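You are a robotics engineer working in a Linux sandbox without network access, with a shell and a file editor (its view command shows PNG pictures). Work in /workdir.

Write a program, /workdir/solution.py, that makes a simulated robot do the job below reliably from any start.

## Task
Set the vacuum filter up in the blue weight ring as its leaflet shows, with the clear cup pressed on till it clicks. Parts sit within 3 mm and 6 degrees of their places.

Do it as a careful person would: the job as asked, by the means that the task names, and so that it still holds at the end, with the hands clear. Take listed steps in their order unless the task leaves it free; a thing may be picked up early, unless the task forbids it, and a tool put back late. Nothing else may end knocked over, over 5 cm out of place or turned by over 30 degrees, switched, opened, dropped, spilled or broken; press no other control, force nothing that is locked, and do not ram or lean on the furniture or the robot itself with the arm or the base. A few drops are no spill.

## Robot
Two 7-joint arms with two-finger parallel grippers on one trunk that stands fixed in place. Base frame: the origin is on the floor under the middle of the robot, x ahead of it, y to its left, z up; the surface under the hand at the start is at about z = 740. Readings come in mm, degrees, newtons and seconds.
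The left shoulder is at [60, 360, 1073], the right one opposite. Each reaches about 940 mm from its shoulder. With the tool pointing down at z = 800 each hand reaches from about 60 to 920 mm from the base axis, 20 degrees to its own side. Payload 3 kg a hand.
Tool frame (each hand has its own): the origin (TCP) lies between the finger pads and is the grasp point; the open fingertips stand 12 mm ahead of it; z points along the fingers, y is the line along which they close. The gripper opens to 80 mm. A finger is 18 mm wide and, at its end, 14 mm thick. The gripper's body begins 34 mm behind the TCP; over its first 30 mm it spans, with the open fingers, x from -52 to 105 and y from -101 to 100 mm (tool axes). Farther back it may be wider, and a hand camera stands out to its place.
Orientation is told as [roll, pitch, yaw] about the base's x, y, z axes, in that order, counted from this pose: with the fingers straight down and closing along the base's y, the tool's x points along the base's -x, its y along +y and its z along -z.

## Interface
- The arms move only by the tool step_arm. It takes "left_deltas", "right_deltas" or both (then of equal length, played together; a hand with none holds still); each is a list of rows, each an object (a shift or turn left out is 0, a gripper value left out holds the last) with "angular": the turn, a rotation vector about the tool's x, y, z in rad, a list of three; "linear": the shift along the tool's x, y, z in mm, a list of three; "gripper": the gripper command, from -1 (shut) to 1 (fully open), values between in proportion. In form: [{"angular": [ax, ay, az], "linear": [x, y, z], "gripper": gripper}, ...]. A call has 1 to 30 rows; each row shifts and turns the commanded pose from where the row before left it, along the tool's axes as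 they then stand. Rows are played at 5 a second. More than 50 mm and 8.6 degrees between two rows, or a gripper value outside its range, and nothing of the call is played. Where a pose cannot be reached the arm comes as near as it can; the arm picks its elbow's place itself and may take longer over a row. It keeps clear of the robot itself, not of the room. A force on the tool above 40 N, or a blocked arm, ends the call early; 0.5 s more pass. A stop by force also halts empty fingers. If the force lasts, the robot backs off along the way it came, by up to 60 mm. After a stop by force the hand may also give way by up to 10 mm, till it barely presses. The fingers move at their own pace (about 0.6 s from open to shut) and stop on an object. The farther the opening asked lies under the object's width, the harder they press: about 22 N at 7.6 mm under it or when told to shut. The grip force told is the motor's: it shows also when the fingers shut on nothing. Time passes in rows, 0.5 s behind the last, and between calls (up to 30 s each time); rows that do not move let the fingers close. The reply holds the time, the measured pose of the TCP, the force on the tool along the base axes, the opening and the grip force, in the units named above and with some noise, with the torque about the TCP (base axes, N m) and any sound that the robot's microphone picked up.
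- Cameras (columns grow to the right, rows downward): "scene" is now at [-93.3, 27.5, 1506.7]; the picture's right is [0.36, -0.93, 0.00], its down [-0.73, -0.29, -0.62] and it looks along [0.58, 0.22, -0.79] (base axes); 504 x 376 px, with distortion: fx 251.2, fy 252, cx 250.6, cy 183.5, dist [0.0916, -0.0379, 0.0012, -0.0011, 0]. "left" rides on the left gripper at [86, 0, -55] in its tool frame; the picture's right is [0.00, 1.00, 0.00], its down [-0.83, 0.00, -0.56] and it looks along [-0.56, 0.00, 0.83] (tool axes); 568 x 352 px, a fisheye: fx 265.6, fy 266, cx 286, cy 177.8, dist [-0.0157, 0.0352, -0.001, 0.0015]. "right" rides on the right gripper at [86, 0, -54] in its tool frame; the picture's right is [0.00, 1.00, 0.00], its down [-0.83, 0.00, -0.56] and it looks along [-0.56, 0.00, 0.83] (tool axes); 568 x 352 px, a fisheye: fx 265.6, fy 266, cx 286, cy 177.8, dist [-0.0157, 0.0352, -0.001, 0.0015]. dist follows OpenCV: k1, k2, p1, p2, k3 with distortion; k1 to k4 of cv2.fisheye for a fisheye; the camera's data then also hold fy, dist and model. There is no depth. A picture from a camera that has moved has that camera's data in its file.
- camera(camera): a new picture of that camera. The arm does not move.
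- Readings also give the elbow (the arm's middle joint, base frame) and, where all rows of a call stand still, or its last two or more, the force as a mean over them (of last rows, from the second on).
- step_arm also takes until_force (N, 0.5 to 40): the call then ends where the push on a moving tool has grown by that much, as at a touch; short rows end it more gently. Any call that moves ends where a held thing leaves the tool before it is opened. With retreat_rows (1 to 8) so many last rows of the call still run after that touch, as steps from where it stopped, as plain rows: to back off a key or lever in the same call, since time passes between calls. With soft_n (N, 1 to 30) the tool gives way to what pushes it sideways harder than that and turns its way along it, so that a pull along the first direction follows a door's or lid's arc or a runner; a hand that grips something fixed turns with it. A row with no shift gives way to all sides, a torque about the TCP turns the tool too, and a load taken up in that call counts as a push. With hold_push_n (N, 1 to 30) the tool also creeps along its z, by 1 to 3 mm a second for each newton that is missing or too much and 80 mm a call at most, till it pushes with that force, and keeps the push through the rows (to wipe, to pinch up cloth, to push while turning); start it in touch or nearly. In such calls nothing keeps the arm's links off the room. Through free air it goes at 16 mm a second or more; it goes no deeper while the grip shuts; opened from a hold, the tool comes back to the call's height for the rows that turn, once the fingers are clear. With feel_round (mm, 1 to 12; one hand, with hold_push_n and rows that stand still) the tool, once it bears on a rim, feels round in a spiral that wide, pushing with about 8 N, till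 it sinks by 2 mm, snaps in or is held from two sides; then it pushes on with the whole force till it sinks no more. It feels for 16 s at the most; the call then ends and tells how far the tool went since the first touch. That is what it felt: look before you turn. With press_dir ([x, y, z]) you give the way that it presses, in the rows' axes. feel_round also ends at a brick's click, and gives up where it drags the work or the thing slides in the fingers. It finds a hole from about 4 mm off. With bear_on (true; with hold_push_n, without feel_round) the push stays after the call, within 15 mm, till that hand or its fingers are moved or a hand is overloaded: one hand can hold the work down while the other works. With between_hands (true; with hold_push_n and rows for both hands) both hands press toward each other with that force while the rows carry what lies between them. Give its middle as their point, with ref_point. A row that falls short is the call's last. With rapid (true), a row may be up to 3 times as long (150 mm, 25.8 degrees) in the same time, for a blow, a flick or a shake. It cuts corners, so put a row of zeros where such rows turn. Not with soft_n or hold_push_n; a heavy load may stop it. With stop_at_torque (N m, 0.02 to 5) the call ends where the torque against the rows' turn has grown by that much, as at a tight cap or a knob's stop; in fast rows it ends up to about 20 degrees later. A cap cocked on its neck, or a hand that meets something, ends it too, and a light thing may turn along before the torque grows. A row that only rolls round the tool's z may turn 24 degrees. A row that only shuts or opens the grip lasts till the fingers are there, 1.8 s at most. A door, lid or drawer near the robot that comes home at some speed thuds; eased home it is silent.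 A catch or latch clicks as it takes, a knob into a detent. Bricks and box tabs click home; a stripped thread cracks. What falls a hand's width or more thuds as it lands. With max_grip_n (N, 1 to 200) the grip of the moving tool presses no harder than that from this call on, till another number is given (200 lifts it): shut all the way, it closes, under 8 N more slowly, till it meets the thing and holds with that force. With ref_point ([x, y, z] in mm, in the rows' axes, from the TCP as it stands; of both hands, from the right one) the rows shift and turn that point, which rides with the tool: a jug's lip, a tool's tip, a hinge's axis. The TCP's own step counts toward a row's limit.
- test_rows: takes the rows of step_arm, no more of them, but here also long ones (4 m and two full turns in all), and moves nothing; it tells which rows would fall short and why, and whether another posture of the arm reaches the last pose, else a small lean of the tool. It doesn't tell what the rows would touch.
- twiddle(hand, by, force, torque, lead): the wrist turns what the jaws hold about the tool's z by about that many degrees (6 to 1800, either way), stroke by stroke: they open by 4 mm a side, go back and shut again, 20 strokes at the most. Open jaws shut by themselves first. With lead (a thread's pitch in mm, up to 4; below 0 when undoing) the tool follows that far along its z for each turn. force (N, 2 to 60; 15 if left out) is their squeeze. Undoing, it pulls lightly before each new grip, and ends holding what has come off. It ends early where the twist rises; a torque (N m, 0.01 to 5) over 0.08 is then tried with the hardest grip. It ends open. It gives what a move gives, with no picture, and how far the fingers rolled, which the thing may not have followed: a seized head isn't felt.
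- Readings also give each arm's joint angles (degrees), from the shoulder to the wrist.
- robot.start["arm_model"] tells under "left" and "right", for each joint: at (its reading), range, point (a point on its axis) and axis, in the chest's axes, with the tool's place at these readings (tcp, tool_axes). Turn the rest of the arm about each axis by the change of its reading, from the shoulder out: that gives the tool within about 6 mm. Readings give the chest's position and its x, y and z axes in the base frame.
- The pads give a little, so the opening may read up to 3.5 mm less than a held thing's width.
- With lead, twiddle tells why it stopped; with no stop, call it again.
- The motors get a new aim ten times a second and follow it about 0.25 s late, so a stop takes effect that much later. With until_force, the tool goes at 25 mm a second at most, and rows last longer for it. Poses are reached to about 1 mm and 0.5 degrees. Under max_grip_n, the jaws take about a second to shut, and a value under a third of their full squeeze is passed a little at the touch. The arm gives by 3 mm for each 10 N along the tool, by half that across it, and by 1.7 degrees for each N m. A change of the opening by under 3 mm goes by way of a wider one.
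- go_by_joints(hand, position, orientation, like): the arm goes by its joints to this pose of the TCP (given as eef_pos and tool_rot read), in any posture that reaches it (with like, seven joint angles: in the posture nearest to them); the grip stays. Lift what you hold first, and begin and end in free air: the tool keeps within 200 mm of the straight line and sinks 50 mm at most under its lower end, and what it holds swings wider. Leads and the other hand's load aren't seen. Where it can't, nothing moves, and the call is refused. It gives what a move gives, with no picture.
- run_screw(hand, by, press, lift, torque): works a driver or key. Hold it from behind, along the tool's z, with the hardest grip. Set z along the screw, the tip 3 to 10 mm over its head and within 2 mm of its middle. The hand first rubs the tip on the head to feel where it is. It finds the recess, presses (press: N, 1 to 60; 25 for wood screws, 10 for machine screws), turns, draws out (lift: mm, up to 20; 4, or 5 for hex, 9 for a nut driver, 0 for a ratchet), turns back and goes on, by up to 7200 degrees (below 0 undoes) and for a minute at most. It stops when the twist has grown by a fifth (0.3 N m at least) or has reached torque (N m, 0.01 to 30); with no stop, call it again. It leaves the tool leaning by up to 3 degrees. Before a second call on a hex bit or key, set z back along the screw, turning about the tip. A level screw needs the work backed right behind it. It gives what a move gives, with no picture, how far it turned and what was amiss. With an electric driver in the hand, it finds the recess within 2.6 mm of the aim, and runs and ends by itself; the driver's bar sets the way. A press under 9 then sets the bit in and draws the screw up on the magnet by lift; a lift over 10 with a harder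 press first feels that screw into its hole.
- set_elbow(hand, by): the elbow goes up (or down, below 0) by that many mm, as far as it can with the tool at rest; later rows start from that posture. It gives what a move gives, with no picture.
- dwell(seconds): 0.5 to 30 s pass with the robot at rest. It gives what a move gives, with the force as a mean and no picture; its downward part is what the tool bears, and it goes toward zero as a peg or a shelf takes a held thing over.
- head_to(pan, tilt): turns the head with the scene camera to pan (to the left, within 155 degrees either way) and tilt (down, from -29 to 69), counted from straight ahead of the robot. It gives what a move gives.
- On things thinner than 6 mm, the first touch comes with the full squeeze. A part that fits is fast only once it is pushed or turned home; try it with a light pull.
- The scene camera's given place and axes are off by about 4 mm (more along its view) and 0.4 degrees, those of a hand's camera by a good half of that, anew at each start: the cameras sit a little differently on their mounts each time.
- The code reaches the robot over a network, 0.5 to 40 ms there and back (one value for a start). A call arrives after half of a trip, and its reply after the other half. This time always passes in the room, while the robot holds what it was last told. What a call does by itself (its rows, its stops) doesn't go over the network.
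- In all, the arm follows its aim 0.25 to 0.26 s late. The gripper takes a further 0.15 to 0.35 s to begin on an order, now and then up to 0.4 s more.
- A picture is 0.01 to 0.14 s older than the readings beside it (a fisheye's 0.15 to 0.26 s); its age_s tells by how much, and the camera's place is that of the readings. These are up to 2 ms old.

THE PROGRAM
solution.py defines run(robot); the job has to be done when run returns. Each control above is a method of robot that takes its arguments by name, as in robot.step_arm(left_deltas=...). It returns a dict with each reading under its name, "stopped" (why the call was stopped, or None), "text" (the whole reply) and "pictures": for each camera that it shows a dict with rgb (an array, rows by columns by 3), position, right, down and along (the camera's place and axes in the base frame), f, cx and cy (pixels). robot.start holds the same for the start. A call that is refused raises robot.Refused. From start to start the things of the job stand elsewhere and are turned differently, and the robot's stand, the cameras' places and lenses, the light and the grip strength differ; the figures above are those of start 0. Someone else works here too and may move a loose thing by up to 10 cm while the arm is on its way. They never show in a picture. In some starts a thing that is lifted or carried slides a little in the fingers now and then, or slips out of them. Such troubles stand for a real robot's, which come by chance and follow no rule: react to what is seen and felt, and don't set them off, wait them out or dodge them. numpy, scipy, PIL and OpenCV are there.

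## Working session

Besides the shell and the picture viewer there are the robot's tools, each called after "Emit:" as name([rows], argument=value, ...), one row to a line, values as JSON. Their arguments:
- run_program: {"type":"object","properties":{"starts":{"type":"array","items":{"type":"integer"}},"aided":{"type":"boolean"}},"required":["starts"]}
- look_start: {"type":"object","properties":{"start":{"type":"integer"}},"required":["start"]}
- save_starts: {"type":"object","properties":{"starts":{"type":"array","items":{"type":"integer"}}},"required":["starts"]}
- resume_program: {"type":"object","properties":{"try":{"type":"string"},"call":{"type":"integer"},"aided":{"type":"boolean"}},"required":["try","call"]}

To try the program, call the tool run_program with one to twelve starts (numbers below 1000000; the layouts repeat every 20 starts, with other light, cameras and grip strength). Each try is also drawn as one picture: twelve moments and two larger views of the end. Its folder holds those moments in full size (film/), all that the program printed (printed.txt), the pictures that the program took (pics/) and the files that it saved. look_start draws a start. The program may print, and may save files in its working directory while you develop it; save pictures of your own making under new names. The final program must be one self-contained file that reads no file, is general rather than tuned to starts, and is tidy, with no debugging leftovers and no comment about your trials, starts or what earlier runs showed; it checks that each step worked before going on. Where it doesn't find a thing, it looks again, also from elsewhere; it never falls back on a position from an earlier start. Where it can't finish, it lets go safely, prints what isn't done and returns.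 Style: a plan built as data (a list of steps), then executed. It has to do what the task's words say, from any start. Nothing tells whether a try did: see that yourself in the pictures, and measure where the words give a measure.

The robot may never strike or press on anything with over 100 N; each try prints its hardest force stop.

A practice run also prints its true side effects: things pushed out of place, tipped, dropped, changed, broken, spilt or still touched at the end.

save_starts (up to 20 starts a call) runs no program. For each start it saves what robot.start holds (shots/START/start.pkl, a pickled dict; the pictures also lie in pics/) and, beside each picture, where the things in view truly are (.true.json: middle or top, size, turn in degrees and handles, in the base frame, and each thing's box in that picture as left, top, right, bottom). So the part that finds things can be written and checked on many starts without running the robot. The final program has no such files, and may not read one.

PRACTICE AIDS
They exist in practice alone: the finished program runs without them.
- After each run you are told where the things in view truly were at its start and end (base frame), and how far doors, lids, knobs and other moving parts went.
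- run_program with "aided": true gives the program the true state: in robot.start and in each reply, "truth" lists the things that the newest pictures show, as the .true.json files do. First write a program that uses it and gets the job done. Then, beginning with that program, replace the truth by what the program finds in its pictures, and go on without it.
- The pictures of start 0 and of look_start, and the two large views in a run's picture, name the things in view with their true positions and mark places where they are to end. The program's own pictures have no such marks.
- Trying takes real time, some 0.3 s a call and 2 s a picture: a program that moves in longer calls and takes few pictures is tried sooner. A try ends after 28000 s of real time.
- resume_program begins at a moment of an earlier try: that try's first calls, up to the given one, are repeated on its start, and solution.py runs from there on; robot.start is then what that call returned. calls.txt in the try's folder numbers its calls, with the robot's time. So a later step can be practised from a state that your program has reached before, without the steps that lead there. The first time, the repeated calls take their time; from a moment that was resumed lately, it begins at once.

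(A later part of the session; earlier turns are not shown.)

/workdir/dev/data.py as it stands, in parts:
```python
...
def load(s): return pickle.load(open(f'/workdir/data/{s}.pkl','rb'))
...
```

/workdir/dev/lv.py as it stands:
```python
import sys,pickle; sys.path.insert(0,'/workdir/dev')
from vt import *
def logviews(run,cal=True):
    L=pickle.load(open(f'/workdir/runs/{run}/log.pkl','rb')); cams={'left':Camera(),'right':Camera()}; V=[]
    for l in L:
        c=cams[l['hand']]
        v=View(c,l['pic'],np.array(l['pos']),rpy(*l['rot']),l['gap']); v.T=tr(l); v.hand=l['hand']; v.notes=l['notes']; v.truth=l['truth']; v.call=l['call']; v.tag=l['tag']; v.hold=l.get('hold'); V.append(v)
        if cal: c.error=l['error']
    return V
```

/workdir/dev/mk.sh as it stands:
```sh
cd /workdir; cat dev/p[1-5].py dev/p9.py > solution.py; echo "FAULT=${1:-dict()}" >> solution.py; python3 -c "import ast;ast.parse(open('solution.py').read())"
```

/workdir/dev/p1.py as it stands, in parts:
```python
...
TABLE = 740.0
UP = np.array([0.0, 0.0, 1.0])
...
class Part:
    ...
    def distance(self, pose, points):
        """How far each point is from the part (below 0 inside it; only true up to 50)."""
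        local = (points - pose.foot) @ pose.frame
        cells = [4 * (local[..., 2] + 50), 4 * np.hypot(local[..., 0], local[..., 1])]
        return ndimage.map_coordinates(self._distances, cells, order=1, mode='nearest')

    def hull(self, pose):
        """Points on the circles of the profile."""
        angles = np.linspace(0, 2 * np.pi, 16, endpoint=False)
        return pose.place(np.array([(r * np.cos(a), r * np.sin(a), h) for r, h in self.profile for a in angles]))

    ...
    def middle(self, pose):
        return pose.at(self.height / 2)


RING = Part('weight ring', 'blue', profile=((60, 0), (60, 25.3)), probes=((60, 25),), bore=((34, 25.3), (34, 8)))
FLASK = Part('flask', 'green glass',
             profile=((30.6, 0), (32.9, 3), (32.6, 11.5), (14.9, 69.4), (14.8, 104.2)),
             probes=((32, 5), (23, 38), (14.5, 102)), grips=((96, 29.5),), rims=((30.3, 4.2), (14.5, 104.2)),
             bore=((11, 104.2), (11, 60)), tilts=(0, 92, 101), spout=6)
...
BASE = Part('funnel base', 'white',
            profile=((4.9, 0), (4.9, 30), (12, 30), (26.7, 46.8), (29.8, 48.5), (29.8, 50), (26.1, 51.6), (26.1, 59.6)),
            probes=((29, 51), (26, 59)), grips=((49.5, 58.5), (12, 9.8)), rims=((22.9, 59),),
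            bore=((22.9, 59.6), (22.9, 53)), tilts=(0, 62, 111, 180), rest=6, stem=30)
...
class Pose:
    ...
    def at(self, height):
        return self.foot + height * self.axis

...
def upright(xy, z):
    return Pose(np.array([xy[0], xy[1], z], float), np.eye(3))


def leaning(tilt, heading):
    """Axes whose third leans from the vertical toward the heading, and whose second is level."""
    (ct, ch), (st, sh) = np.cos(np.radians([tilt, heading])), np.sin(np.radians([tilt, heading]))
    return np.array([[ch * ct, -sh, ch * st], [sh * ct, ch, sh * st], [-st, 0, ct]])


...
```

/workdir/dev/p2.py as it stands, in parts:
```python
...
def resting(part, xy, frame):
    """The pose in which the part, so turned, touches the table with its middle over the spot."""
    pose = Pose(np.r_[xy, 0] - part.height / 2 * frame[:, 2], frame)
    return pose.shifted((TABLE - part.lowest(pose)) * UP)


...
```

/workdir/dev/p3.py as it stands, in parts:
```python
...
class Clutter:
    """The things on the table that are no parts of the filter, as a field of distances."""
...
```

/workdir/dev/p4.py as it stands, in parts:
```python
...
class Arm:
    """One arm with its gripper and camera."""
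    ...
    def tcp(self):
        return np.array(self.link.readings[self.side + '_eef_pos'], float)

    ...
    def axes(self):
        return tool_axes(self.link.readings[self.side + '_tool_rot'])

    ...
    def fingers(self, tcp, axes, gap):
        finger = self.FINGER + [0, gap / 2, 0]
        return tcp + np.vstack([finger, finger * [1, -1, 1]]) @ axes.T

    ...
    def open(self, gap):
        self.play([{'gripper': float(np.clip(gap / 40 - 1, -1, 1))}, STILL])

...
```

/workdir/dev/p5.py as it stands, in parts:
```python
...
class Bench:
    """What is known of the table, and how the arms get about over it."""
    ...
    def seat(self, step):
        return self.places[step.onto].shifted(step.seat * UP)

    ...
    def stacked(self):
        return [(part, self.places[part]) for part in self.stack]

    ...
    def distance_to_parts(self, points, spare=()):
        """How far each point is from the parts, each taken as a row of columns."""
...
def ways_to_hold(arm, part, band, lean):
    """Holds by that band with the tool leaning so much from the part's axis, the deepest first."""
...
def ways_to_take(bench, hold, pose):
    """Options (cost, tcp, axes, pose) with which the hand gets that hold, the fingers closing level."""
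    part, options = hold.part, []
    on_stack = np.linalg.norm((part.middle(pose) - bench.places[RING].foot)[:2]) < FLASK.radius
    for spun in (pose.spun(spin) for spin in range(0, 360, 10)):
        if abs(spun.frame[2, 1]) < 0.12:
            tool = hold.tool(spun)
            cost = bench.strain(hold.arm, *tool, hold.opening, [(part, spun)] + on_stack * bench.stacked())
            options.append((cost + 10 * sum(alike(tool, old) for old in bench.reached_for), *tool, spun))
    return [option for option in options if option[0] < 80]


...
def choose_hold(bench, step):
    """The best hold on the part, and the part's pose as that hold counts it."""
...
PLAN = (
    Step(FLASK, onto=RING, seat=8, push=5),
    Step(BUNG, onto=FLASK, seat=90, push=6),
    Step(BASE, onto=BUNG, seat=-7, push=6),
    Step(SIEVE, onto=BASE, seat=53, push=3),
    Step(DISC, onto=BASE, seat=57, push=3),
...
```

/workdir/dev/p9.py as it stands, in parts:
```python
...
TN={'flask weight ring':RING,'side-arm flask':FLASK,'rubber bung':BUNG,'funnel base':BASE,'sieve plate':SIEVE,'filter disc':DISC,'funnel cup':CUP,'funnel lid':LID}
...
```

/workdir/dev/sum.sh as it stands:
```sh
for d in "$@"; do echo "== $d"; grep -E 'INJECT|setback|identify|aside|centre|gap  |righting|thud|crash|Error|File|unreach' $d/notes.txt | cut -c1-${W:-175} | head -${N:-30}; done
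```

Emit:
run_program(starts=[60,62,67], aided=true)

```text
start 60: the program ran to its end; ended at 91 s after 54 calls; force stops 0; side effects: none; picture: runs/022_start60/film.png
truly, at the start (base frame, mm): flask weight ring middle [508.0, 156.0, 753.0], turned -25.0 degrees; side-arm flask middle [679.0, 49.0, 792.0], turned -92.0 degrees; rubber bung middle [430.0, 353.0, 751.0], turned -78.0 degrees; funnel base middle [625.0, -52.0, 776.0], turned -91.0 degrees; sieve plate middle [547.0, -50.0, 792.0], turned -91.0 degrees; filter disc middle [472.0, -49.0, 793.0], turned -91.0 degrees; funnel lid middle [366.0, 199.0, 753.0], turned 107.0 degrees; funnel cup middle [653.0, 155.0, 774.0], turned 59.0 degrees; funnel stand middle [547.0, -50.0, 765.0], turned -91.0 degrees; exhaust poppet middle [526.0, 430.0, 757.0], turned -90.0 degrees; exhaust cap middle [430.0, 560.0, 755.0], turned -90.0 degrees; pump vane middle [575.0, 430.0, 771.0], turned -90.0 degrees; tails jar middle [520.0, -175.0, 761.0], turned -90.0 degrees; drive coupling middle [495.0, 540.0, 750.0], turned -90.0 degrees; pump vane middle [622.0, 430.0, 771.0], turned -90.0 degrees; rotor stand middle [600.0, 430.0, 753.0], turned -90.0 degrees
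truly, at the end (base frame, mm): flask weight ring middle [508.0, 156.0, 753.0], turned -25.0 degrees; side-arm flask middle [679.0, 49.0, 792.0], turned -92.0 degrees; rubber bung middle [430.0, 353.0, 751.0], turned -78.0 degrees; funnel base middle [625.0, -52.0, 776.0], turned -91.0 degrees; sieve plate middle [547.0, -50.0, 792.0], turned -91.0 degrees; filter disc middle [472.0, -49.0, 793.0], turned -91.0 degrees; funnel lid middle [366.0, 199.0, 753.0], turned 107.0 degrees; funnel cup middle [653.0, 155.0, 774.0], turned 59.0 degrees; funnel stand middle [547.0, -50.0, 765.0], turned -91.0 degrees; brown carton left bottom flap middle [428.0, -495.0, 748.0], turned to 0.0 degrees (shut 90.0, open 0.0); brown carton front bottom flap middle [424.0, -525.0, 742.0], turned to 0.0 degrees (shut 90.0, open 0.0); brown carton left wall middle [515.0, -495.0, 748.0], turned to 2.0 degrees (shut 90.0, open 0.0); brown carton middle [515.0, -525.0, 742.0], turned -90.0 degrees; pump vane middle [575.0, 430.0, 771.0], turned -90.0 degrees; exhaust poppet middle [526.0, 430.0, 757.0], turned -90.0 degrees; brown carton back bottom flap middle [424.0, -675.0, 751.0], turned to 0.0 degrees (shut 90.0, open 0.0)
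truly, parts that move: brown carton left bottom flap turns from 90 (shut) to 0 (open) degrees: 0 at the start, 0 to 0 on the way, 0 at the end; brown carton front bottom flap turns from 90 (shut) to 0 (open) degrees: 0 at the start, 0 to 0 on the way, 0 at the end; brown carton left wall turns from 90 (shut) to 0 (open) degrees: 2 at the start, 2 to 2 on the way, 2 at the end; brown carton back bottom flap turns from 90 (shut) to 0 (open) degrees: 0 at the start, 0 to 0 on the way, 0 at the end
TypeError: can't multiply sequence by non-int of type 'numpy.bool'

start 62: the program ran to its end; ended at 92 s after 56 calls; force stops 0; side effects: none; picture: runs/022_start62/film.png
truly, at the start (base frame, mm): flask weight ring middle [514.0, 44.0, 753.0], turned 161.0 degrees; side-arm flask middle [653.0, 114.0, 792.0], turned 119.0 degrees; rubber bung middle [446.0, 236.0, 751.0], turned 96.0 degrees; funnel base middle [620.0, -134.0, 776.0], turned -89.0 degrees; sieve plate middle [542.0, -135.0, 792.0], turned -89.0 degrees; filter disc middle [467.0, -136.0, 793.0], turned -89.0 degrees; funnel lid middle [388.0, -143.0, 753.0], turned 91.0 degrees; funnel cup middle [339.0, 29.0, 774.0], turned 29.0 degrees; pump vane middle [525.0, 330.0, 771.0], turned -90.0 degrees; exhaust poppet middle [476.0, 330.0, 757.0], turned -90.0 degrees; pump vane middle [572.0, 330.0, 771.0], turned -90.0 degrees; rotor stand middle [550.0, 330.0, 753.0], turned -90.0 degrees; slotted rotor middle [624.0, 330.0, 782.0], turned -90.0 degrees; shipping label middle [565.0, -400.0, 815.0], turned -90.0 degrees; tails jar middle [470.0, -275.0, 761.0], turned -90.0 degrees; funnel stand middle [542.0, -135.0, 765.0], turned -89.0 degrees
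truly, at the end (base frame, mm): flask weight ring middle [514.0, 44.0, 753.0], turned 161.0 degrees; side-arm flask middle [653.0, 114.0, 792.0], turned 119.0 degrees; rubber bung middle [446.0, 236.0, 751.0], turned 96.0 degrees; funnel base middle [620.0, -134.0, 776.0], turned -89.0 degrees; sieve plate middle [542.0, -135.0, 792.0], turned -89.0 degrees; filter disc middle [467.0, -136.0, 793.0], turned -89.0 degrees; funnel lid middle [388.0, -143.0, 753.0], turned 91.0 degrees; funnel cup middle [339.0, 29.0, 774.0], turned 29.0 degrees; funnel stand middle [542.0, -135.0, 765.0], turned -89.0 degrees; heads jar middle [440.0, -435.0, 761.0], turned -90.0 degrees; shipping label middle [565.0, -400.0, 815.0], turned -90.0 degrees; brown carton left bottom flap middle [378.0, -595.0, 748.0], turned to 0.0 degrees (shut 90.0, open 0.0); cold pack middle [355.0, -390.0, 751.0], turned -90.0 degrees; vacuum filter leaflet middle [829.0, 18.0, 873.0], turned -88.0 degrees; brown carton left wall middle [465.0, -595.0, 748.0], turned to 2.0 degrees (shut 90.0, open 0.0); main jar middle [440.0, -355.0, 761.0], turned -90.0 degrees
truly, parts that move: brown carton left bottom flap turns from 90 (shut) to 0 (open) degrees: 0 at the start, 0 to 0 on the way, 0 at the end; brown carton left wall turns from 90 (shut) to 0 (open) degrees: 2 at the start, 2 to 2 on the way, 2 at the end; brown carton front bottom flap turns from 90 (shut) to 0 (open) degrees: 0 at the start, 0 to 0 on the way, 0 at the end
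TypeError: can't multiply sequence by non-int of type 'numpy.bool'

start 67: the program ran to its end; ended at 90 s after 53 calls; force stops 0; side effects: none; picture: runs/022_start67/film.png
truly, at the start (base frame, mm): flask weight ring middle [609.0, 42.0, 753.0], turned -10.0 degrees; side-arm flask middle [744.0, 168.0, 792.0], turned 81.0 degrees; rubber bung middle [483.0, 148.0, 751.0], turned 13.0 degrees; funnel base middle [635.0, -128.0, 776.0], turned -92.0 degrees; sieve plate middle [557.0, -126.0, 792.0], turned -92.0 degrees; filter disc middle [482.0, -124.0, 793.0], turned -92.0 degrees; funnel lid middle [539.0, 278.0, 753.0], turned 12.0 degrees; funnel cup middle [594.0, 174.0, 774.0], turned -34.0 degrees; funnel stand middle [557.0, -126.0, 765.0], turned -92.0 degrees; tails jar middle [570.0, -225.0, 761.0], turned -90.0 degrees; exhaust poppet middle [576.0, 380.0, 757.0], turned -90.0 degrees; shipping label middle [665.0, -350.0, 815.0], turned -90.0 degrees; pump vane middle [625.0, 380.0, 771.0], turned -90.0 degrees; main jar middle [540.0, -305.0, 761.0], turned -90.0 degrees; pump vane middle [672.0, 380.0, 771.0], turned -90.0 degrees; exhaust cap middle [480.0, 510.0, 755.0], turned -90.0 degrees
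truly, at the end (base frame, mm): flask weight ring middle [609.0, 42.0, 753.0], turned -10.0 degrees; side-arm flask middle [744.0, 168.0, 792.0], turned 81.0 degrees; rubber bung middle [483.0, 148.0, 751.0], turned 13.0 degrees; funnel base middle [635.0, -128.0, 776.0], turned -92.0 degrees; sieve plate middle [557.0, -126.0, 792.0], turned -92.0 degrees; filter disc middle [482.0, -124.0, 793.0], turned -92.0 degrees; funnel lid middle [539.0, 278.0, 753.0], turned 12.0 degrees; funnel cup middle [594.0, 174.0, 774.0], turned -34.0 degrees; funnel stand middle [557.0, -126.0, 765.0], turned -92.0 degrees; brown carton left bottom flap middle [478.0, -545.0, 748.0], turned to 0.0 degrees (shut 90.0, open 0.0); vacuum filter leaflet middle [923.0, 108.0, 873.0], turned -94.0 degrees; tails jar middle [570.0, -225.0, 761.0], turned -90.0 degrees; brown carton front bottom flap middle [474.0, -575.0, 742.0], turned to 0.0 degrees (shut 90.0, open 0.0); cold pack middle [455.0, -340.0, 751.0], turned -90.0 degrees; heads jar middle [540.0, -385.0, 761.0], turned -90.0 degrees; brown carton left wall middle [565.0, -545.0, 748.0], turned to 2.0 degrees (shut 90.0, open 0.0)
truly, parts that move: brown carton left bottom flap turns from 90 (shut) to 0 (open) degrees: 0 at the start, 0 to 0 on the way, 0 at the end; brown carton front bottom flap turns from 90 (shut) to 0 (open) degrees: 0 at the start, 0 to 0 on the way, 0 at the end; brown carton left wall turns from 90 (shut) to 0 (open) degrees: 2 at the start, 2 to 2 on the way, 2 at the end
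TypeError: can't multiply sequence by non-int of type 'numpy.bool'
```

```bash
cd /workdir; sh dev/sum.sh runs/022_*; grep -h -E 'placed' runs/022_*/notes.txt | cut -c1-170
```

```text
== runs/022_start60
  File "solution.py", line 1493, in run
  File "solution.py", line 1404, in run
  File "solution.py", line 1392, in advance
  File "solution.py", line 1164, in take
  File "solution.py", line 1154, in choose_hold
  File "solution.py", line 1128, in direct_holds
  File "solution.py", line 1106, in ways_to_take
TypeError: can't multiply sequence by non-int of type 'numpy.bool'
== runs/022_start62
  File "solution.py", line 1493, in run
  File "solution.py", line 1404, in run
  File "solution.py", line 1392, in advance
  File "solution.py", line 1164, in take
  File "solution.py", line 1154, in choose_hold
  File "solution.py", line 1128, in direct_holds
  File "solution.py", line 1106, in ways_to_take
TypeError: can't multiply sequence by non-int of type 'numpy.bool'
== runs/022_start67
  File "solution.py", line 1493, in run
  File "solution.py", line 1404, in run
  File "solution.py", line 1392, in advance
  File "solution.py", line 1164, in take
  File "solution.py", line 1154, in choose_hold
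  File "solution.py", line 1128, in direct_holds
  File "solution.py", line 1106, in ways_to_take
TypeError: can't multiply sequence by non-int of type 'numpy.bool'
```

```bash
cd /workdir; python3 - <<'EOF'
p='/workdir/dev/p5.py'; s=open(p).read()
s=s.replace("""    on_stack = np.linalg.norm((part.middle(pose) - bench.places[RING].foot)[:2]) < FLASK.radius
""","""    on_stack = np.linalg.norm((part.middle(pose) - bench.places[RING].foot)[:2]) < FLASK.radius
    close = bench.stacked() if on_stack else []
""").replace("[(part, spun)] + on_stack * bench.stacked())","close + [(part, spun)])")
open(p,'w').write(s)
EOF
cat > dev/t13.py <<'EOF'
# offline: how often is a moved / fallen part graspable
from lv import *
import time
for _p in '45': exec(open(f'/workdir/dev/p{_p}.py').read())
LAST=[]
def note(*a,**k): LAST[:]=a
class R:
    Refused=KeyError
    start={s+k:v for s in('left','right') for k,v in {'_joint angles':[0]*7,'_eef_pos':[380,500*(1 if s=='left' else -1),1080],'_tool_rot':[0,0,0],'_finger_gap':80}.items()}
Arm.reaches=lambda s,t,a:True
Bench.make_way=lambda s,a:None
def setup(run):
    V=logviews(run); T={}; things={}
    for v in V[:14]:
        for p,c in v.T.items(): T.setdefault(p,c)
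        for t in v.truth: things.setdefault((t['name'],tuple(t['centre'])),t)
    b=Bench(R()); b.places={p:upright(T[p],TABLE+p.rest) for p in T}; b.clutter=Clutter(V[:6],b.places); return b,list(things.values())
def free(b,things,part,pose):
    P=part.hull(pose)
    if b.distance_to_parts(P*[1,1,0]+[0,0,745],[part]).min()<3: return False
    for t in things:
        if t['name'] in TN or 'size' not in t: continue
        a=np.radians(t.get('yaw',0)); d=P[:,:2]-t['centre'][:2]; u=d@[np.cos(a),np.sin(a)]; w=d@[-np.sin(a),np.cos(a)]
        if np.any((abs(u)<t['size'][0]/2+3)&(abs(w)<t['size'][1]/2+3)): return False
    return P[:,0].min()>b.clutter.front-30
if __name__=='__main__':
  rng=np.random.default_rng(int(sys.argv[1])); lying=sys.argv[2]=='1'
  for run in sys.argv[3:]:
    run=run.rstrip('/').split('/')[-1]; b,things=setup(run); o=[]
    for step in PLAN:
        part=step.part; home=b.places[part]
        for k in range(3):
            for _ in range(100):
                a=rng.uniform(0,6.28); xy=home.foot[:2]+rng.uniform(50,100)*np.array([np.cos(a),np.sin(a)])
                tilt=rng.choice(part.tilts[1:] or (0,)) if lying else 0
                pose=resting(part,xy,leaning(tilt,rng.uniform(0,360)))
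                if free(b,things,part,pose): break
            else: continue
            b.places[part]=pose; t0=time.time()
            try: choose_hold(b,step); r='%s %s %s'%(LAST[3][:3],LAST[5],LAST[7])
            except Setback as e: r='NONE'
            bad='NONE' in r or (not lying and 'rig' in r) or float(r.split()[2])>60+100*lying
            if bad or len(sys.argv)<5: print(run,part.name,'tilt',tilt,xy.round(),'ring',b.places[RING].foot[:2].round(),r,'%.1fs'%(time.time()-t0))
            o.append(bad)
        b.places[part]=b.seat(step); b.stack.append(part)
    print(run,sum(o),'of',len(o))
EOF
cd dev; python3 -c "
import pickle;L=pickle.load(open('/workdir/runs/020_start58/log.pkl','rb'));print([t for t in L[1]['truth']][:2])"; python3 t13.py 0 0 020_start54
```

```text
[{'name': 'flask weight ring', 'centre': [699.0, 90.0, 753.0], 'size': [120.0, 120.0, 26.0], 'yaw': -107.0, 'tilt': 0, 'foot_top_z': [740.0, 766.0]}, {'name': 'side-arm flask', 'centre': [702.0, 303.0, 792.0], 'size': [71.0, 66.0, 104.0], 'yaw': 68.0, 'tilt': 0, 'foot_top_z': [740.0, 844.0]}]
020_start54 flask tilt 0 [429.  -3.] ring [ 401. -110.] dir cost 3.5 lean 0 3.9s
020_start54 flask tilt 0 [561.  54.] ring [ 401. -110.] dir cost 3.5 lean 0 4.4s
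020_start54 flask tilt 0 [403.  -9.] ring [ 401. -110.] dir cost 3.5 lean 0 5.2s
020_start54 bung tilt 0 [549. -74.] ring [ 401. -110.] dir cost 5.4 lean 10 7.5s
020_start54 bung tilt 0 [ 519. -188.] ring [ 401. -110.] dir cost 18.8 lean 30 6.5s
020_start54 bung tilt 0 [ 545. -206.] ring [ 401. -110.] dir cost 11.9 lean 20 7.2s
020_start54 funnel base tilt 0 [ 424. -206.] ring [ 401. -110.] dir cost 7.4 lean 10 4.8s
020_start54 funnel base tilt 0 [ 552. -221.] ring [ 401. -110.] dir cost 3.6 lean 0 4.8s
020_start54 funnel base tilt 0 [ 479. -173.] ring [ 401. -110.] dir cost 6.9 lean 10 5.1s
020_start54 sieve tilt 0 [ 366. -229.] ring [ 401. -110.] NONE 0.6s
020_start54 sieve tilt 0 [ 322. -234.] ring [ 401. -110.] NONE 0.3s
020_start54 sieve tilt 0 [ 484. -322.] ring [ 401. -110.] dir cost 56.9 lean 0 0.2s
020_start54 filter disc tilt 0 [ 381. -210.] ring [ 401. -110.] dir cost 24.4 lean 0 0.4s
020_start54 filter disc tilt 0 [ 354. -356.] ring [ 401. -110.] dir cost 60.4 lean 0 0.3s
020_start54 filter disc tilt 0 [ 353. -380.] ring [ 401. -110.] NONE 0.2s
020_start54 cup tilt 0 [413.  74.] ring [ 401. -110.] dir cost 3.5 lean 0 4.7s
020_start54 cup tilt 0 [414.  67.] ring [ 401. -110.] dir cost 3.5 lean 0 4.0s
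020_start54 cup tilt 0 [333. -24.] ring [ 401. -110.] dir cost 3.7 lean 0 2.7s
020_start54 lid tilt 0 [732. 169.] ring [ 401. -110.] dir cost 56.3 lean 20 4.2s
020_start54 lid tilt 0 [590. 108.] ring [ 401. -110.] dir cost 8.4 lean 10 5.8s
020_start54 lid tilt 0 [695.  92.] ring [ 401. -110.] dir cost 53.6 lean 20 7.9s
020_start54 4 of 21
```

```bash
cd /workdir/dev; cat > t12.py <<'EOF'
from lv import *
V=logviews('020_start58'); v=V[32]; w=V[27]
print([t for x in V[:6] for t in x.truth if t['name']=='funnel stand'][0])
ims=[]
for v in (V[30],V[34],V[35]):
    im=np.clip(v.rgb/v.camera.table_rgb*110,0,255).astype(np.uint8); ims.append(im[::-1,::-1])
cv2.imwrite('/tmp/a.png',np.hstack(ims)[...,::-1])
EOF
python3 t12.py
```

```text
{'name': 'funnel stand', 'centre': [578.0, -58.0, 765.0], 'size': [52.0, 210.0, 50.0], 'yaw': -86.0, 'tilt': 0, 'foot_top_z': [740.0, 790.0]}
```

View /tmp/a.png

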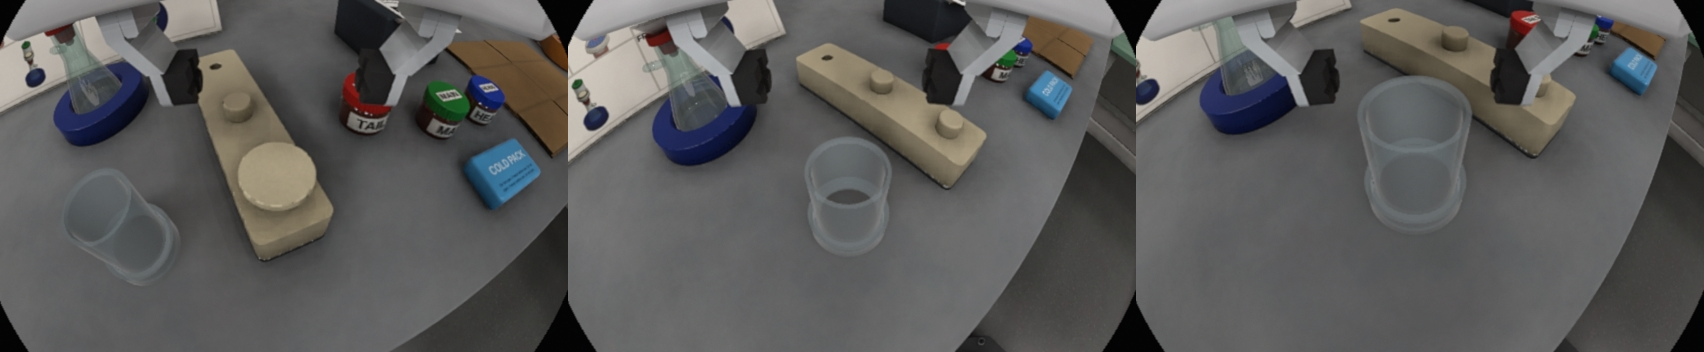

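```bash
cd /workdir; cat > dev/ed.py <<'EOF'
def sub(f,a,b):
    f='/workdir/dev/'+f+'.py'; s=open(f).read(); assert s.count(a)==1,(f,s.count(a),a); open(f,'w').write(s.replace(a,b))
EOF
cd dev; python3 - <<'EOF'
from ed import sub
sub('p3',"""            reach, ground = (58, 40) if part.rest else (part.radius + 20, 0)
            own = np.linalg.norm(cells[..., :2] - pose.foot[:2], axis=-1) < reach
            self.heights[own] = np.minimum(self.heights[own], ground)
""","""            reach, ground = (58, self.STAND) if part.rest else (part.radius + 20, 0)
            aside = np.linalg.norm(cells[..., :2] - pose.foot[:2], axis=-1)
            self.heights[aside < reach] = np.minimum(self.heights[aside < reach], ground)
            if part.rest > self.STAND:
                self.heights[aside < self.PEG_RADIUS] = part.rest + 1
""")
sub('p3',"    LOW_THINGS, LEAFLET_HEIGHT, LEAFLET_SLOPE = 88, 275, 1.8","    LOW_THINGS, STAND, PEG_RADIUS, LEAFLET_HEIGHT, LEAFLET_SLOPE = 88, 40, 12, 275, 1.8")
sub('p5',"""        tcp = height * UP - ahead * axes[:, 2]
""","""        tcp = height * UP - ahead * axes[:, 2]
        if part.flat:
            tcp += 4 * np.sign(lean) * axes[:, 0]
            tcp[2] += height + ahead - arm.FINGERTIP - arm.fingers(tcp, axes, width)[:, 2].min()
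""")
sub('p5',"""    for lean, arm in product([0] if part.flat else sorted(range(-60, 61, 10), key=abs), bench.arms):
        penalty = (lean / 10) ** 2 / (1 + pose.tilt / 10)
        if penalty < min((option[0] for option in options), default=np.inf):
            for ahead, hold in ways_to_hold(arm, part, part.grips[0], lean):
                takes""","""    most = 20 if part.flat else 60
    for lean, arm in product(sorted(range(-most, most + 1, 10), key=abs), bench.arms):
        penalty = (6 * lean / most) ** 2 / (1 + pose.tilt / 10)
        for ahead, hold in ways_to_hold(arm, part, part.grips[0], lean):
            if penalty + ahead < min((option[0] for option in options), default=np.inf) + 2:
                takes""")
sub('p5',"""        tcp[2] = max(tcp[2], bench.places[BASE].at(BASE.height)[2] + Arm.FINGERTIP)""","""        tcp[2] += max(0, bench.places[BASE].at(BASE.height)[2] - hold.arm.fingers(tcp, axes, hold.width)[:, 2].min())""")
EOF
(python3 t13.py 0 0 020_start54 020_start57 020_start48 021_start63 > /tmp/o1 &  python3 t13.py 1 0 020_start51 020_start55 020_start59 021_start66 > /tmp/o2; wait); cat /tmp/o1 /tmp/o2
```

```text
020_start54 sieve tilt 0 [ 366. -229.] ring [ 401. -110.] dir cost 75.7 lean 10 1.6s
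020_start54 sieve tilt 0 [ 322. -234.] ring [ 401. -110.] dir cost 97.6 lean 20 1.1s
020_start54 filter disc tilt 0 [ 381. -210.] ring [ 401. -110.] dir cost 63.3 lean 0 1.4s
020_start54 filter disc tilt 0 [ 354. -356.] ring [ 401. -110.] dir cost 60.4 lean 0 1.6s
020_start54 filter disc tilt 0 [ 353. -380.] ring [ 401. -110.] dir cost 126.3 lean 20 0.8s
020_start54 5 of 21
020_start57 sieve tilt 0 [ 383. -241.] ring [433.  89.] dir cost 94.5 lean 20 1.2s
020_start57 filter disc tilt 0 [ 415. -115.] ring [433.  89.] dir cost 125.0 lean 20 1.5s
020_start57 2 of 21
020_start48 bung tilt 0 [ 784. -137.] ring [489. -50.] dir cost 82.5 lean 10 6.4s
020_start48 1 of 21
021_start63 sieve tilt 0 [ 464. -142.] ring [542. -41.] NONE 1.3s
021_start63 filter disc tilt 0 [ 391. -128.] ring [542. -41.] dir cost 64.3 lean 10 1.3s
021_start63 2 of 21
020_start51 sieve tilt 0 [ 510. -115.] ring [408. 112.] NONE 1.5s
020_start51 sieve tilt 0 [ 470. -246.] ring [408. 112.] dir cost 90.0 lean 0 2.1s
020_start51 filter disc tilt 0 [ 365. -291.] ring [408. 112.] dir cost 89.6 lean 0 1.5s
020_start51 3 of 21
020_start55 sieve tilt 0 [459. -66.] ring [372.  24.] NONE 1.9s
020_start55 sieve tilt 0 [ 470. -188.] ring [372.  24.] dir cost 88.3 lean 0 2.4s
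020_start55 sieve tilt 0 [ 372. -190.] ring [372.  24.] dir cost 124.8 lean 20 1.7s
020_start55 filter disc tilt 0 [332. -64.] ring [372.  24.] dir cost 64.2 lean 10 1.6s
020_start55 filter disc tilt 0 [ 356. -201.] ring [372.  24.] dir cost 66.6 lean 10 2.7s
020_start55 filter disc tilt 0 [ 368. -205.] ring [372.  24.] dir cost 66.2 lean 10 2.9s
020_start55 6 of 21
020_start59 0 of 21
021_start66 sieve tilt 0 [ 622. -336.] ring [ 615. -116.] dir cost 94.2 lean 20 1.1s
021_start66 sieve tilt 0 [ 714. -223.] ring [ 615. -116.] dir cost 62.0 lean 10 1.2s
021_start66 filter disc tilt 0 [ 620. -210.] ring [ 615. -116.] dir cost 63.7 lean 10 1.2s
021_start66 filter disc tilt 0 [ 625. -205.] ring [ 615. -116.] dir cost 64.1 lean 10 1.1s
021_start66 4 of 21
```

```bash
cd /workdir/dev; python3 - <<'EOF'
from ed import sub
sub('p3',"""        self.distances = self.STEP * ndimage.distance_transform_edt(levels >= self.heights[..., None])""",
"""        free = levels >= self.heights[..., None]
        self.distances = self.STEP * (ndimage.distance_transform_edt(free) + ~free - ndimage.distance_transform_edt(~free))""")
sub('p5',"30 * (room < 2)","20 * (room < 2)")
sub('p5',"(bench.clutter.distance(np.r_[xy, z + 10][None])[0] == 0)","(bench.clutter.distance(np.r_[xy, z + 10][None])[0] <= 0)")
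sub('p5',"if option[0] < 80]\n","if option[0] < 130]\n")
EOF
python3 t13.py 1 0 020_start51 020_start55 | cut -c1-100 & python3 t13.py 1 1 020_start58 | cut -c1-100 > /tmp/o2; wait; cat /tmp/o2; cd ..; sh dev/mk.sh "dict(offset={'sieve':(3,7),'filter disc':(3,7)})"
```

```text
020_start51 sieve tilt 0 [ 510. -115.] ring [408. 112.] NONE 1.2s
020_start51 sieve tilt 0 [ 470. -246.] ring [408. 112.] dir cost 133.3 lean 10 1.5s
020_start51 sieve tilt 0 [ 516. -260.] ring [408. 112.] dir cost 76.4 lean 10 1.6s
020_start51 filter disc tilt 0 [ 365. -291.] ring [408. 112.] dir cost 96.4 lean 0 1.4s
020_start51 4 of 21
020_start55 sieve tilt 0 [459. -66.] ring [372.  24.] NONE 1.4s
020_start55 sieve tilt 0 [ 470. -188.] ring [372.  24.] dir cost 94.6 lean 0 1.5s
020_start55 sieve tilt 0 [ 372. -190.] ring [372.  24.] dir cost 136.6 lean 20 1.1s
020_start55 filter disc tilt 0 [ 356. -201.] ring [372.  24.] dir cost 81.2 lean 10 1.8s
020_start55 filter disc tilt 0 [ 368. -205.] ring [372.  24.] dir cost 76.1 lean 10 1.7s
020_start55 5 of 21
020_start58 flask tilt 92 [604. 294.] ring [699.  90.] dir cost 11.0 lean 50 0.4s
020_start58 flask tilt 92 [636. 343.] ring [699.  90.] dir cost 7.9 lean 50 0.4s
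020_start58 flask tilt 92 [636. 285.] ring [699.  90.] dir cost 8.3 lean 40 0.4s
020_start58 bung tilt 180 [511. 252.] ring [699.  90.] rig cost 118.6 lean 160 6.9s
020_start58 bung tilt 60 [553. 243.] ring [699.  90.] dir cost 4.8 lean 20 0.4s
020_start58 bung tilt 60 [521. 256.] ring [699.  90.] dir cost 4.1 lean 20 0.3s
020_start58 funnel base tilt 180 [ 644. -129.] ring [699.  90.] rig cost 107.4 lean 160 12.0s
020_start58 funnel base tilt 111 [732. -22.] ring [699.  90.] rig cost 136.8 lean 80 1.4s
020_start58 funnel base tilt 180 [ 691. -129.] ring [699.  90.] rig cost 107.4 lean 170 9.4s
020_start58 sieve tilt 0 [ 597. -114.] ring [699.  90.] dir cost 93.8 lean 10 1.3s
020_start58 sieve tilt 0 [ 635. -132.] ring [699.  90.] dir cost 52.9 lean 0 1.3s
020_start58 sieve tilt 0 [ 525. -126.] ring [699.  90.] dir cost 73.1 lean 10 1.1s
020_start58 filter disc tilt 0 [ 470. -116.] ring [699.  90.] dir cost 47.8 lean 0 1.5s
020_start58 filter disc tilt 0 [ 529. -115.] ring [699.  90.] dir cost 49.6 lean 0 1.4s
020_start58 filter disc tilt 0 [440.  -4.] ring [699.  90.] dir cost 32.1 lean 10 0.5s
020_start58 cup tilt 180 [571.  39.] ring [699.  90.] rig cost 78.9 lean 130 18.3s
020_start58 cup tilt 180 [565.  69.] ring [699.  90.] rig cost 78.8 lean 130 16.8s
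020_start58 cup tilt 180 [557.  91.] ring [699.  90.] rig cost 78.9 lean 130 16.4s
020_start58 lid tilt 138 [433. 253.] ring [699.  90.] rig cost 64.9 lean 90 4.2s
020_start58 lid tilt 180 [460. 249.] ring [699.  90.] rig cost 103.5 lean 160 10.3s
020_start58 lid tilt 138 [433. 357.] ring [699.  90.] rig cost 67.2 lean 90 2.8s
020_start58 0 of 21
```

Emit:
run_program(starts=[60,62], aided=true)

```text
start 60: the program ran to its end; ended at 783 s after 552 calls; force stops 0; side effects: none; picture: runs/023_start60/film.png
truly, at the start (base frame, mm): flask weight ring middle [508.0, 156.0, 753.0], turned -25.0 degrees; side-arm flask middle [679.0, 49.0, 792.0], turned -92.0 degrees; rubber bung middle [430.0, 353.0, 751.0], turned -78.0 degrees; funnel base middle [625.0, -52.0, 776.0], turned -91.0 degrees; sieve plate middle [547.0, -50.0, 792.0], turned -91.0 degrees; filter disc middle [472.0, -49.0, 793.0], turned -91.0 degrees; funnel lid middle [366.0, 199.0, 753.0], turned 107.0 degrees; funnel cup middle [653.0, 155.0, 774.0], turned 59.0 degrees; funnel stand middle [547.0, -50.0, 765.0], turned -91.0 degrees; exhaust poppet middle [526.0, 430.0, 757.0], turned -90.0 degrees; exhaust cap middle [430.0, 560.0, 755.0], turned -90.0 degrees; pump vane middle [575.0, 430.0, 771.0], turned -90.0 degrees; tails jar middle [520.0, -175.0, 761.0], turned -90.0 degrees; drive coupling middle [495.0, 540.0, 750.0], turned -90.0 degrees; pump vane middle [622.0, 430.0, 771.0], turned -90.0 degrees; rotor stand middle [600.0, 430.0, 753.0], turned -90.0 degrees
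truly, at the end (base frame, mm): flask weight ring middle [508.0, 156.0, 753.0], turned -25.0 degrees; side-arm flask middle [508.0, 153.0, 800.0], turned -92.0 degrees; rubber bung middle [508.0, 156.0, 849.0], turned -97.0 degrees; funnel base middle [508.0, 156.0, 861.0], turned -81.0 degrees; sieve plate middle [507.0, 156.0, 886.0], turned -90.0 degrees; filter disc middle [512.0, 159.0, 893.0], turned -80.0 degrees; funnel lid middle [366.0, 199.0, 753.0], turned 107.0 degrees; funnel cup middle [653.0, 155.0, 774.0], turned 59.0 degrees; exhaust poppet middle [526.0, 430.0, 757.0], turned -90.0 degrees; exhaust cap middle [430.0, 560.0, 755.0], turned -90.0 degrees; pump vane middle [575.0, 430.0, 771.0], turned -90.0 degrees; drive coupling middle [495.0, 540.0, 750.0], turned -90.0 degrees; inlet strainer middle [430.0, 640.0, 752.0], turned -90.0 degrees; brass thumb nut middle [495.0, 605.0, 748.0], turned -90.0 degrees; rotor stand middle [600.0, 430.0, 753.0], turned -90.0 degrees; pump vane middle [622.0, 430.0, 771.0], turned -90.0 degrees
truly, parts that move: brown carton left bottom flap turns from 90 (shut) to 0 (open) degrees: 0 at the start, 0 to 0 on the way, 0 at the end; brown carton front bottom flap turns from 90 (shut) to 0 (open) degrees: 0 at the start, 0 to 0 on the way, 0 at the end; brown carton left wall turns from 90 (shut) to 0 (open) degrees: 2 at the start, 2 to 2 on the way, 2 at the end; brown carton back bottom flap turns from 90 (shut) to 0 (open) degrees: 0 at the start, 0 to 0 on the way, 0 at the end
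Setback: the flask is no longer where it was
Setback: the filter disc does not sit right
Setback: the right arm does not get to [ 305.  335. 1080.]
Setback: the right arm does not get to [ 304.  337. 1080.]
Setback: the right arm does not get to [ 304.  337. 1080.]
Setback: the right arm does not get to [ 304.  337. 1080.]
Setback: the right arm does not get to [ 304.  337. 1080.]
Not in place: sieve, filter disc, cup, lid

start 62: the program ran to its end; ended at 1305 s after 722 calls; force stops 0; side effects: none; picture: runs/023_start62/film.png
truly, at the start (base frame, mm): flask weight ring middle [514.0, 44.0, 753.0], turned 161.0 degrees; side-arm flask middle [653.0, 114.0, 792.0], turned 119.0 degrees; rubber bung middle [446.0, 236.0, 751.0], turned 96.0 degrees; funnel base middle [620.0, -134.0, 776.0], turned -89.0 degrees; sieve plate middle [542.0, -135.0, 792.0], turned -89.0 degrees; filter disc middle [467.0, -136.0, 793.0], turned -89.0 degrees; funnel lid middle [388.0, -143.0, 753.0], turned 91.0 degrees; funnel cup middle [339.0, 29.0, 774.0], turned 29.0 degrees; pump vane middle [525.0, 330.0, 771.0], turned -90.0 degrees; exhaust poppet middle [476.0, 330.0, 757.0], turned -90.0 degrees; pump vane middle [572.0, 330.0, 771.0], turned -90.0 degrees; rotor stand middle [550.0, 330.0, 753.0], turned -90.0 degrees; slotted rotor middle [624.0, 330.0, 782.0], turned -90.0 degrees; shipping label middle [565.0, -400.0, 815.0], turned -90.0 degrees; tails jar middle [470.0, -275.0, 761.0], turned -90.0 degrees; funnel stand middle [542.0, -135.0, 765.0], turned -89.0 degrees
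truly, at the end (base frame, mm): flask weight ring middle [514.0, 44.0, 753.0], turned 161.0 degrees; side-arm flask middle [513.0, 47.0, 800.0], turned 109.0 degrees; rubber bung middle [514.0, 44.0, 849.0], turned 73.0 degrees; funnel base middle [515.0, 44.0, 861.0], turned -79.0 degrees; filter disc middle [518.0, 43.0, 893.0], turned -71.0 degrees; funnel lid middle [388.0, -143.0, 753.0], turned 91.0 degrees; funnel cup middle [339.0, 29.0, 774.0], turned 29.0 degrees; exhaust cap middle [380.0, 460.0, 755.0], turned -90.0 degrees; inlet strainer middle [380.0, 540.0, 752.0], turned -90.0 degrees; heads jar middle [440.0, -435.0, 761.0], turned -90.0 degrees; brass thumb nut middle [445.0, 505.0, 748.0], turned -90.0 degrees; shipping label middle [565.0, -400.0, 815.0], turned -90.0 degrees; drive coupling middle [445.0, 440.0, 750.0], turned -90.0 degrees; brass thumb nut middle [445.0, 565.0, 748.0], turned -90.0 degrees; brown carton left bottom flap middle [378.0, -595.0, 748.0], turned to 0.0 degrees (shut 90.0, open 0.0); cold pack middle [355.0, -390.0, 751.0], turned -90.0 degrees
truly, parts that move: brown carton left bottom flap turns from 90 (shut) to 0 (open) degrees: 0 at the start, 0 to 0 on the way, 0 at the end; brown carton left wall turns from 90 (shut) to 0 (open) degrees: 2 at the start, 2 to 2 on the way, 2 at the end; brown carton front bottom flap turns from 90 (shut) to 0 (open) degrees: 0 at the start, 0 to 0 on the way, 0 at the end; brown carton left top flap turns from 90 (shut) to 0 (open) degrees: 0 at the start, 0 to 0 on the way, 0 at the end
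Setback: the filter disc does not sit right
Setback: the sieve is not to be found
Setback: the sieve is not to be found
Setback: the sieve is not to be found
Not in place: sieve, filter disc, cup, lid
```

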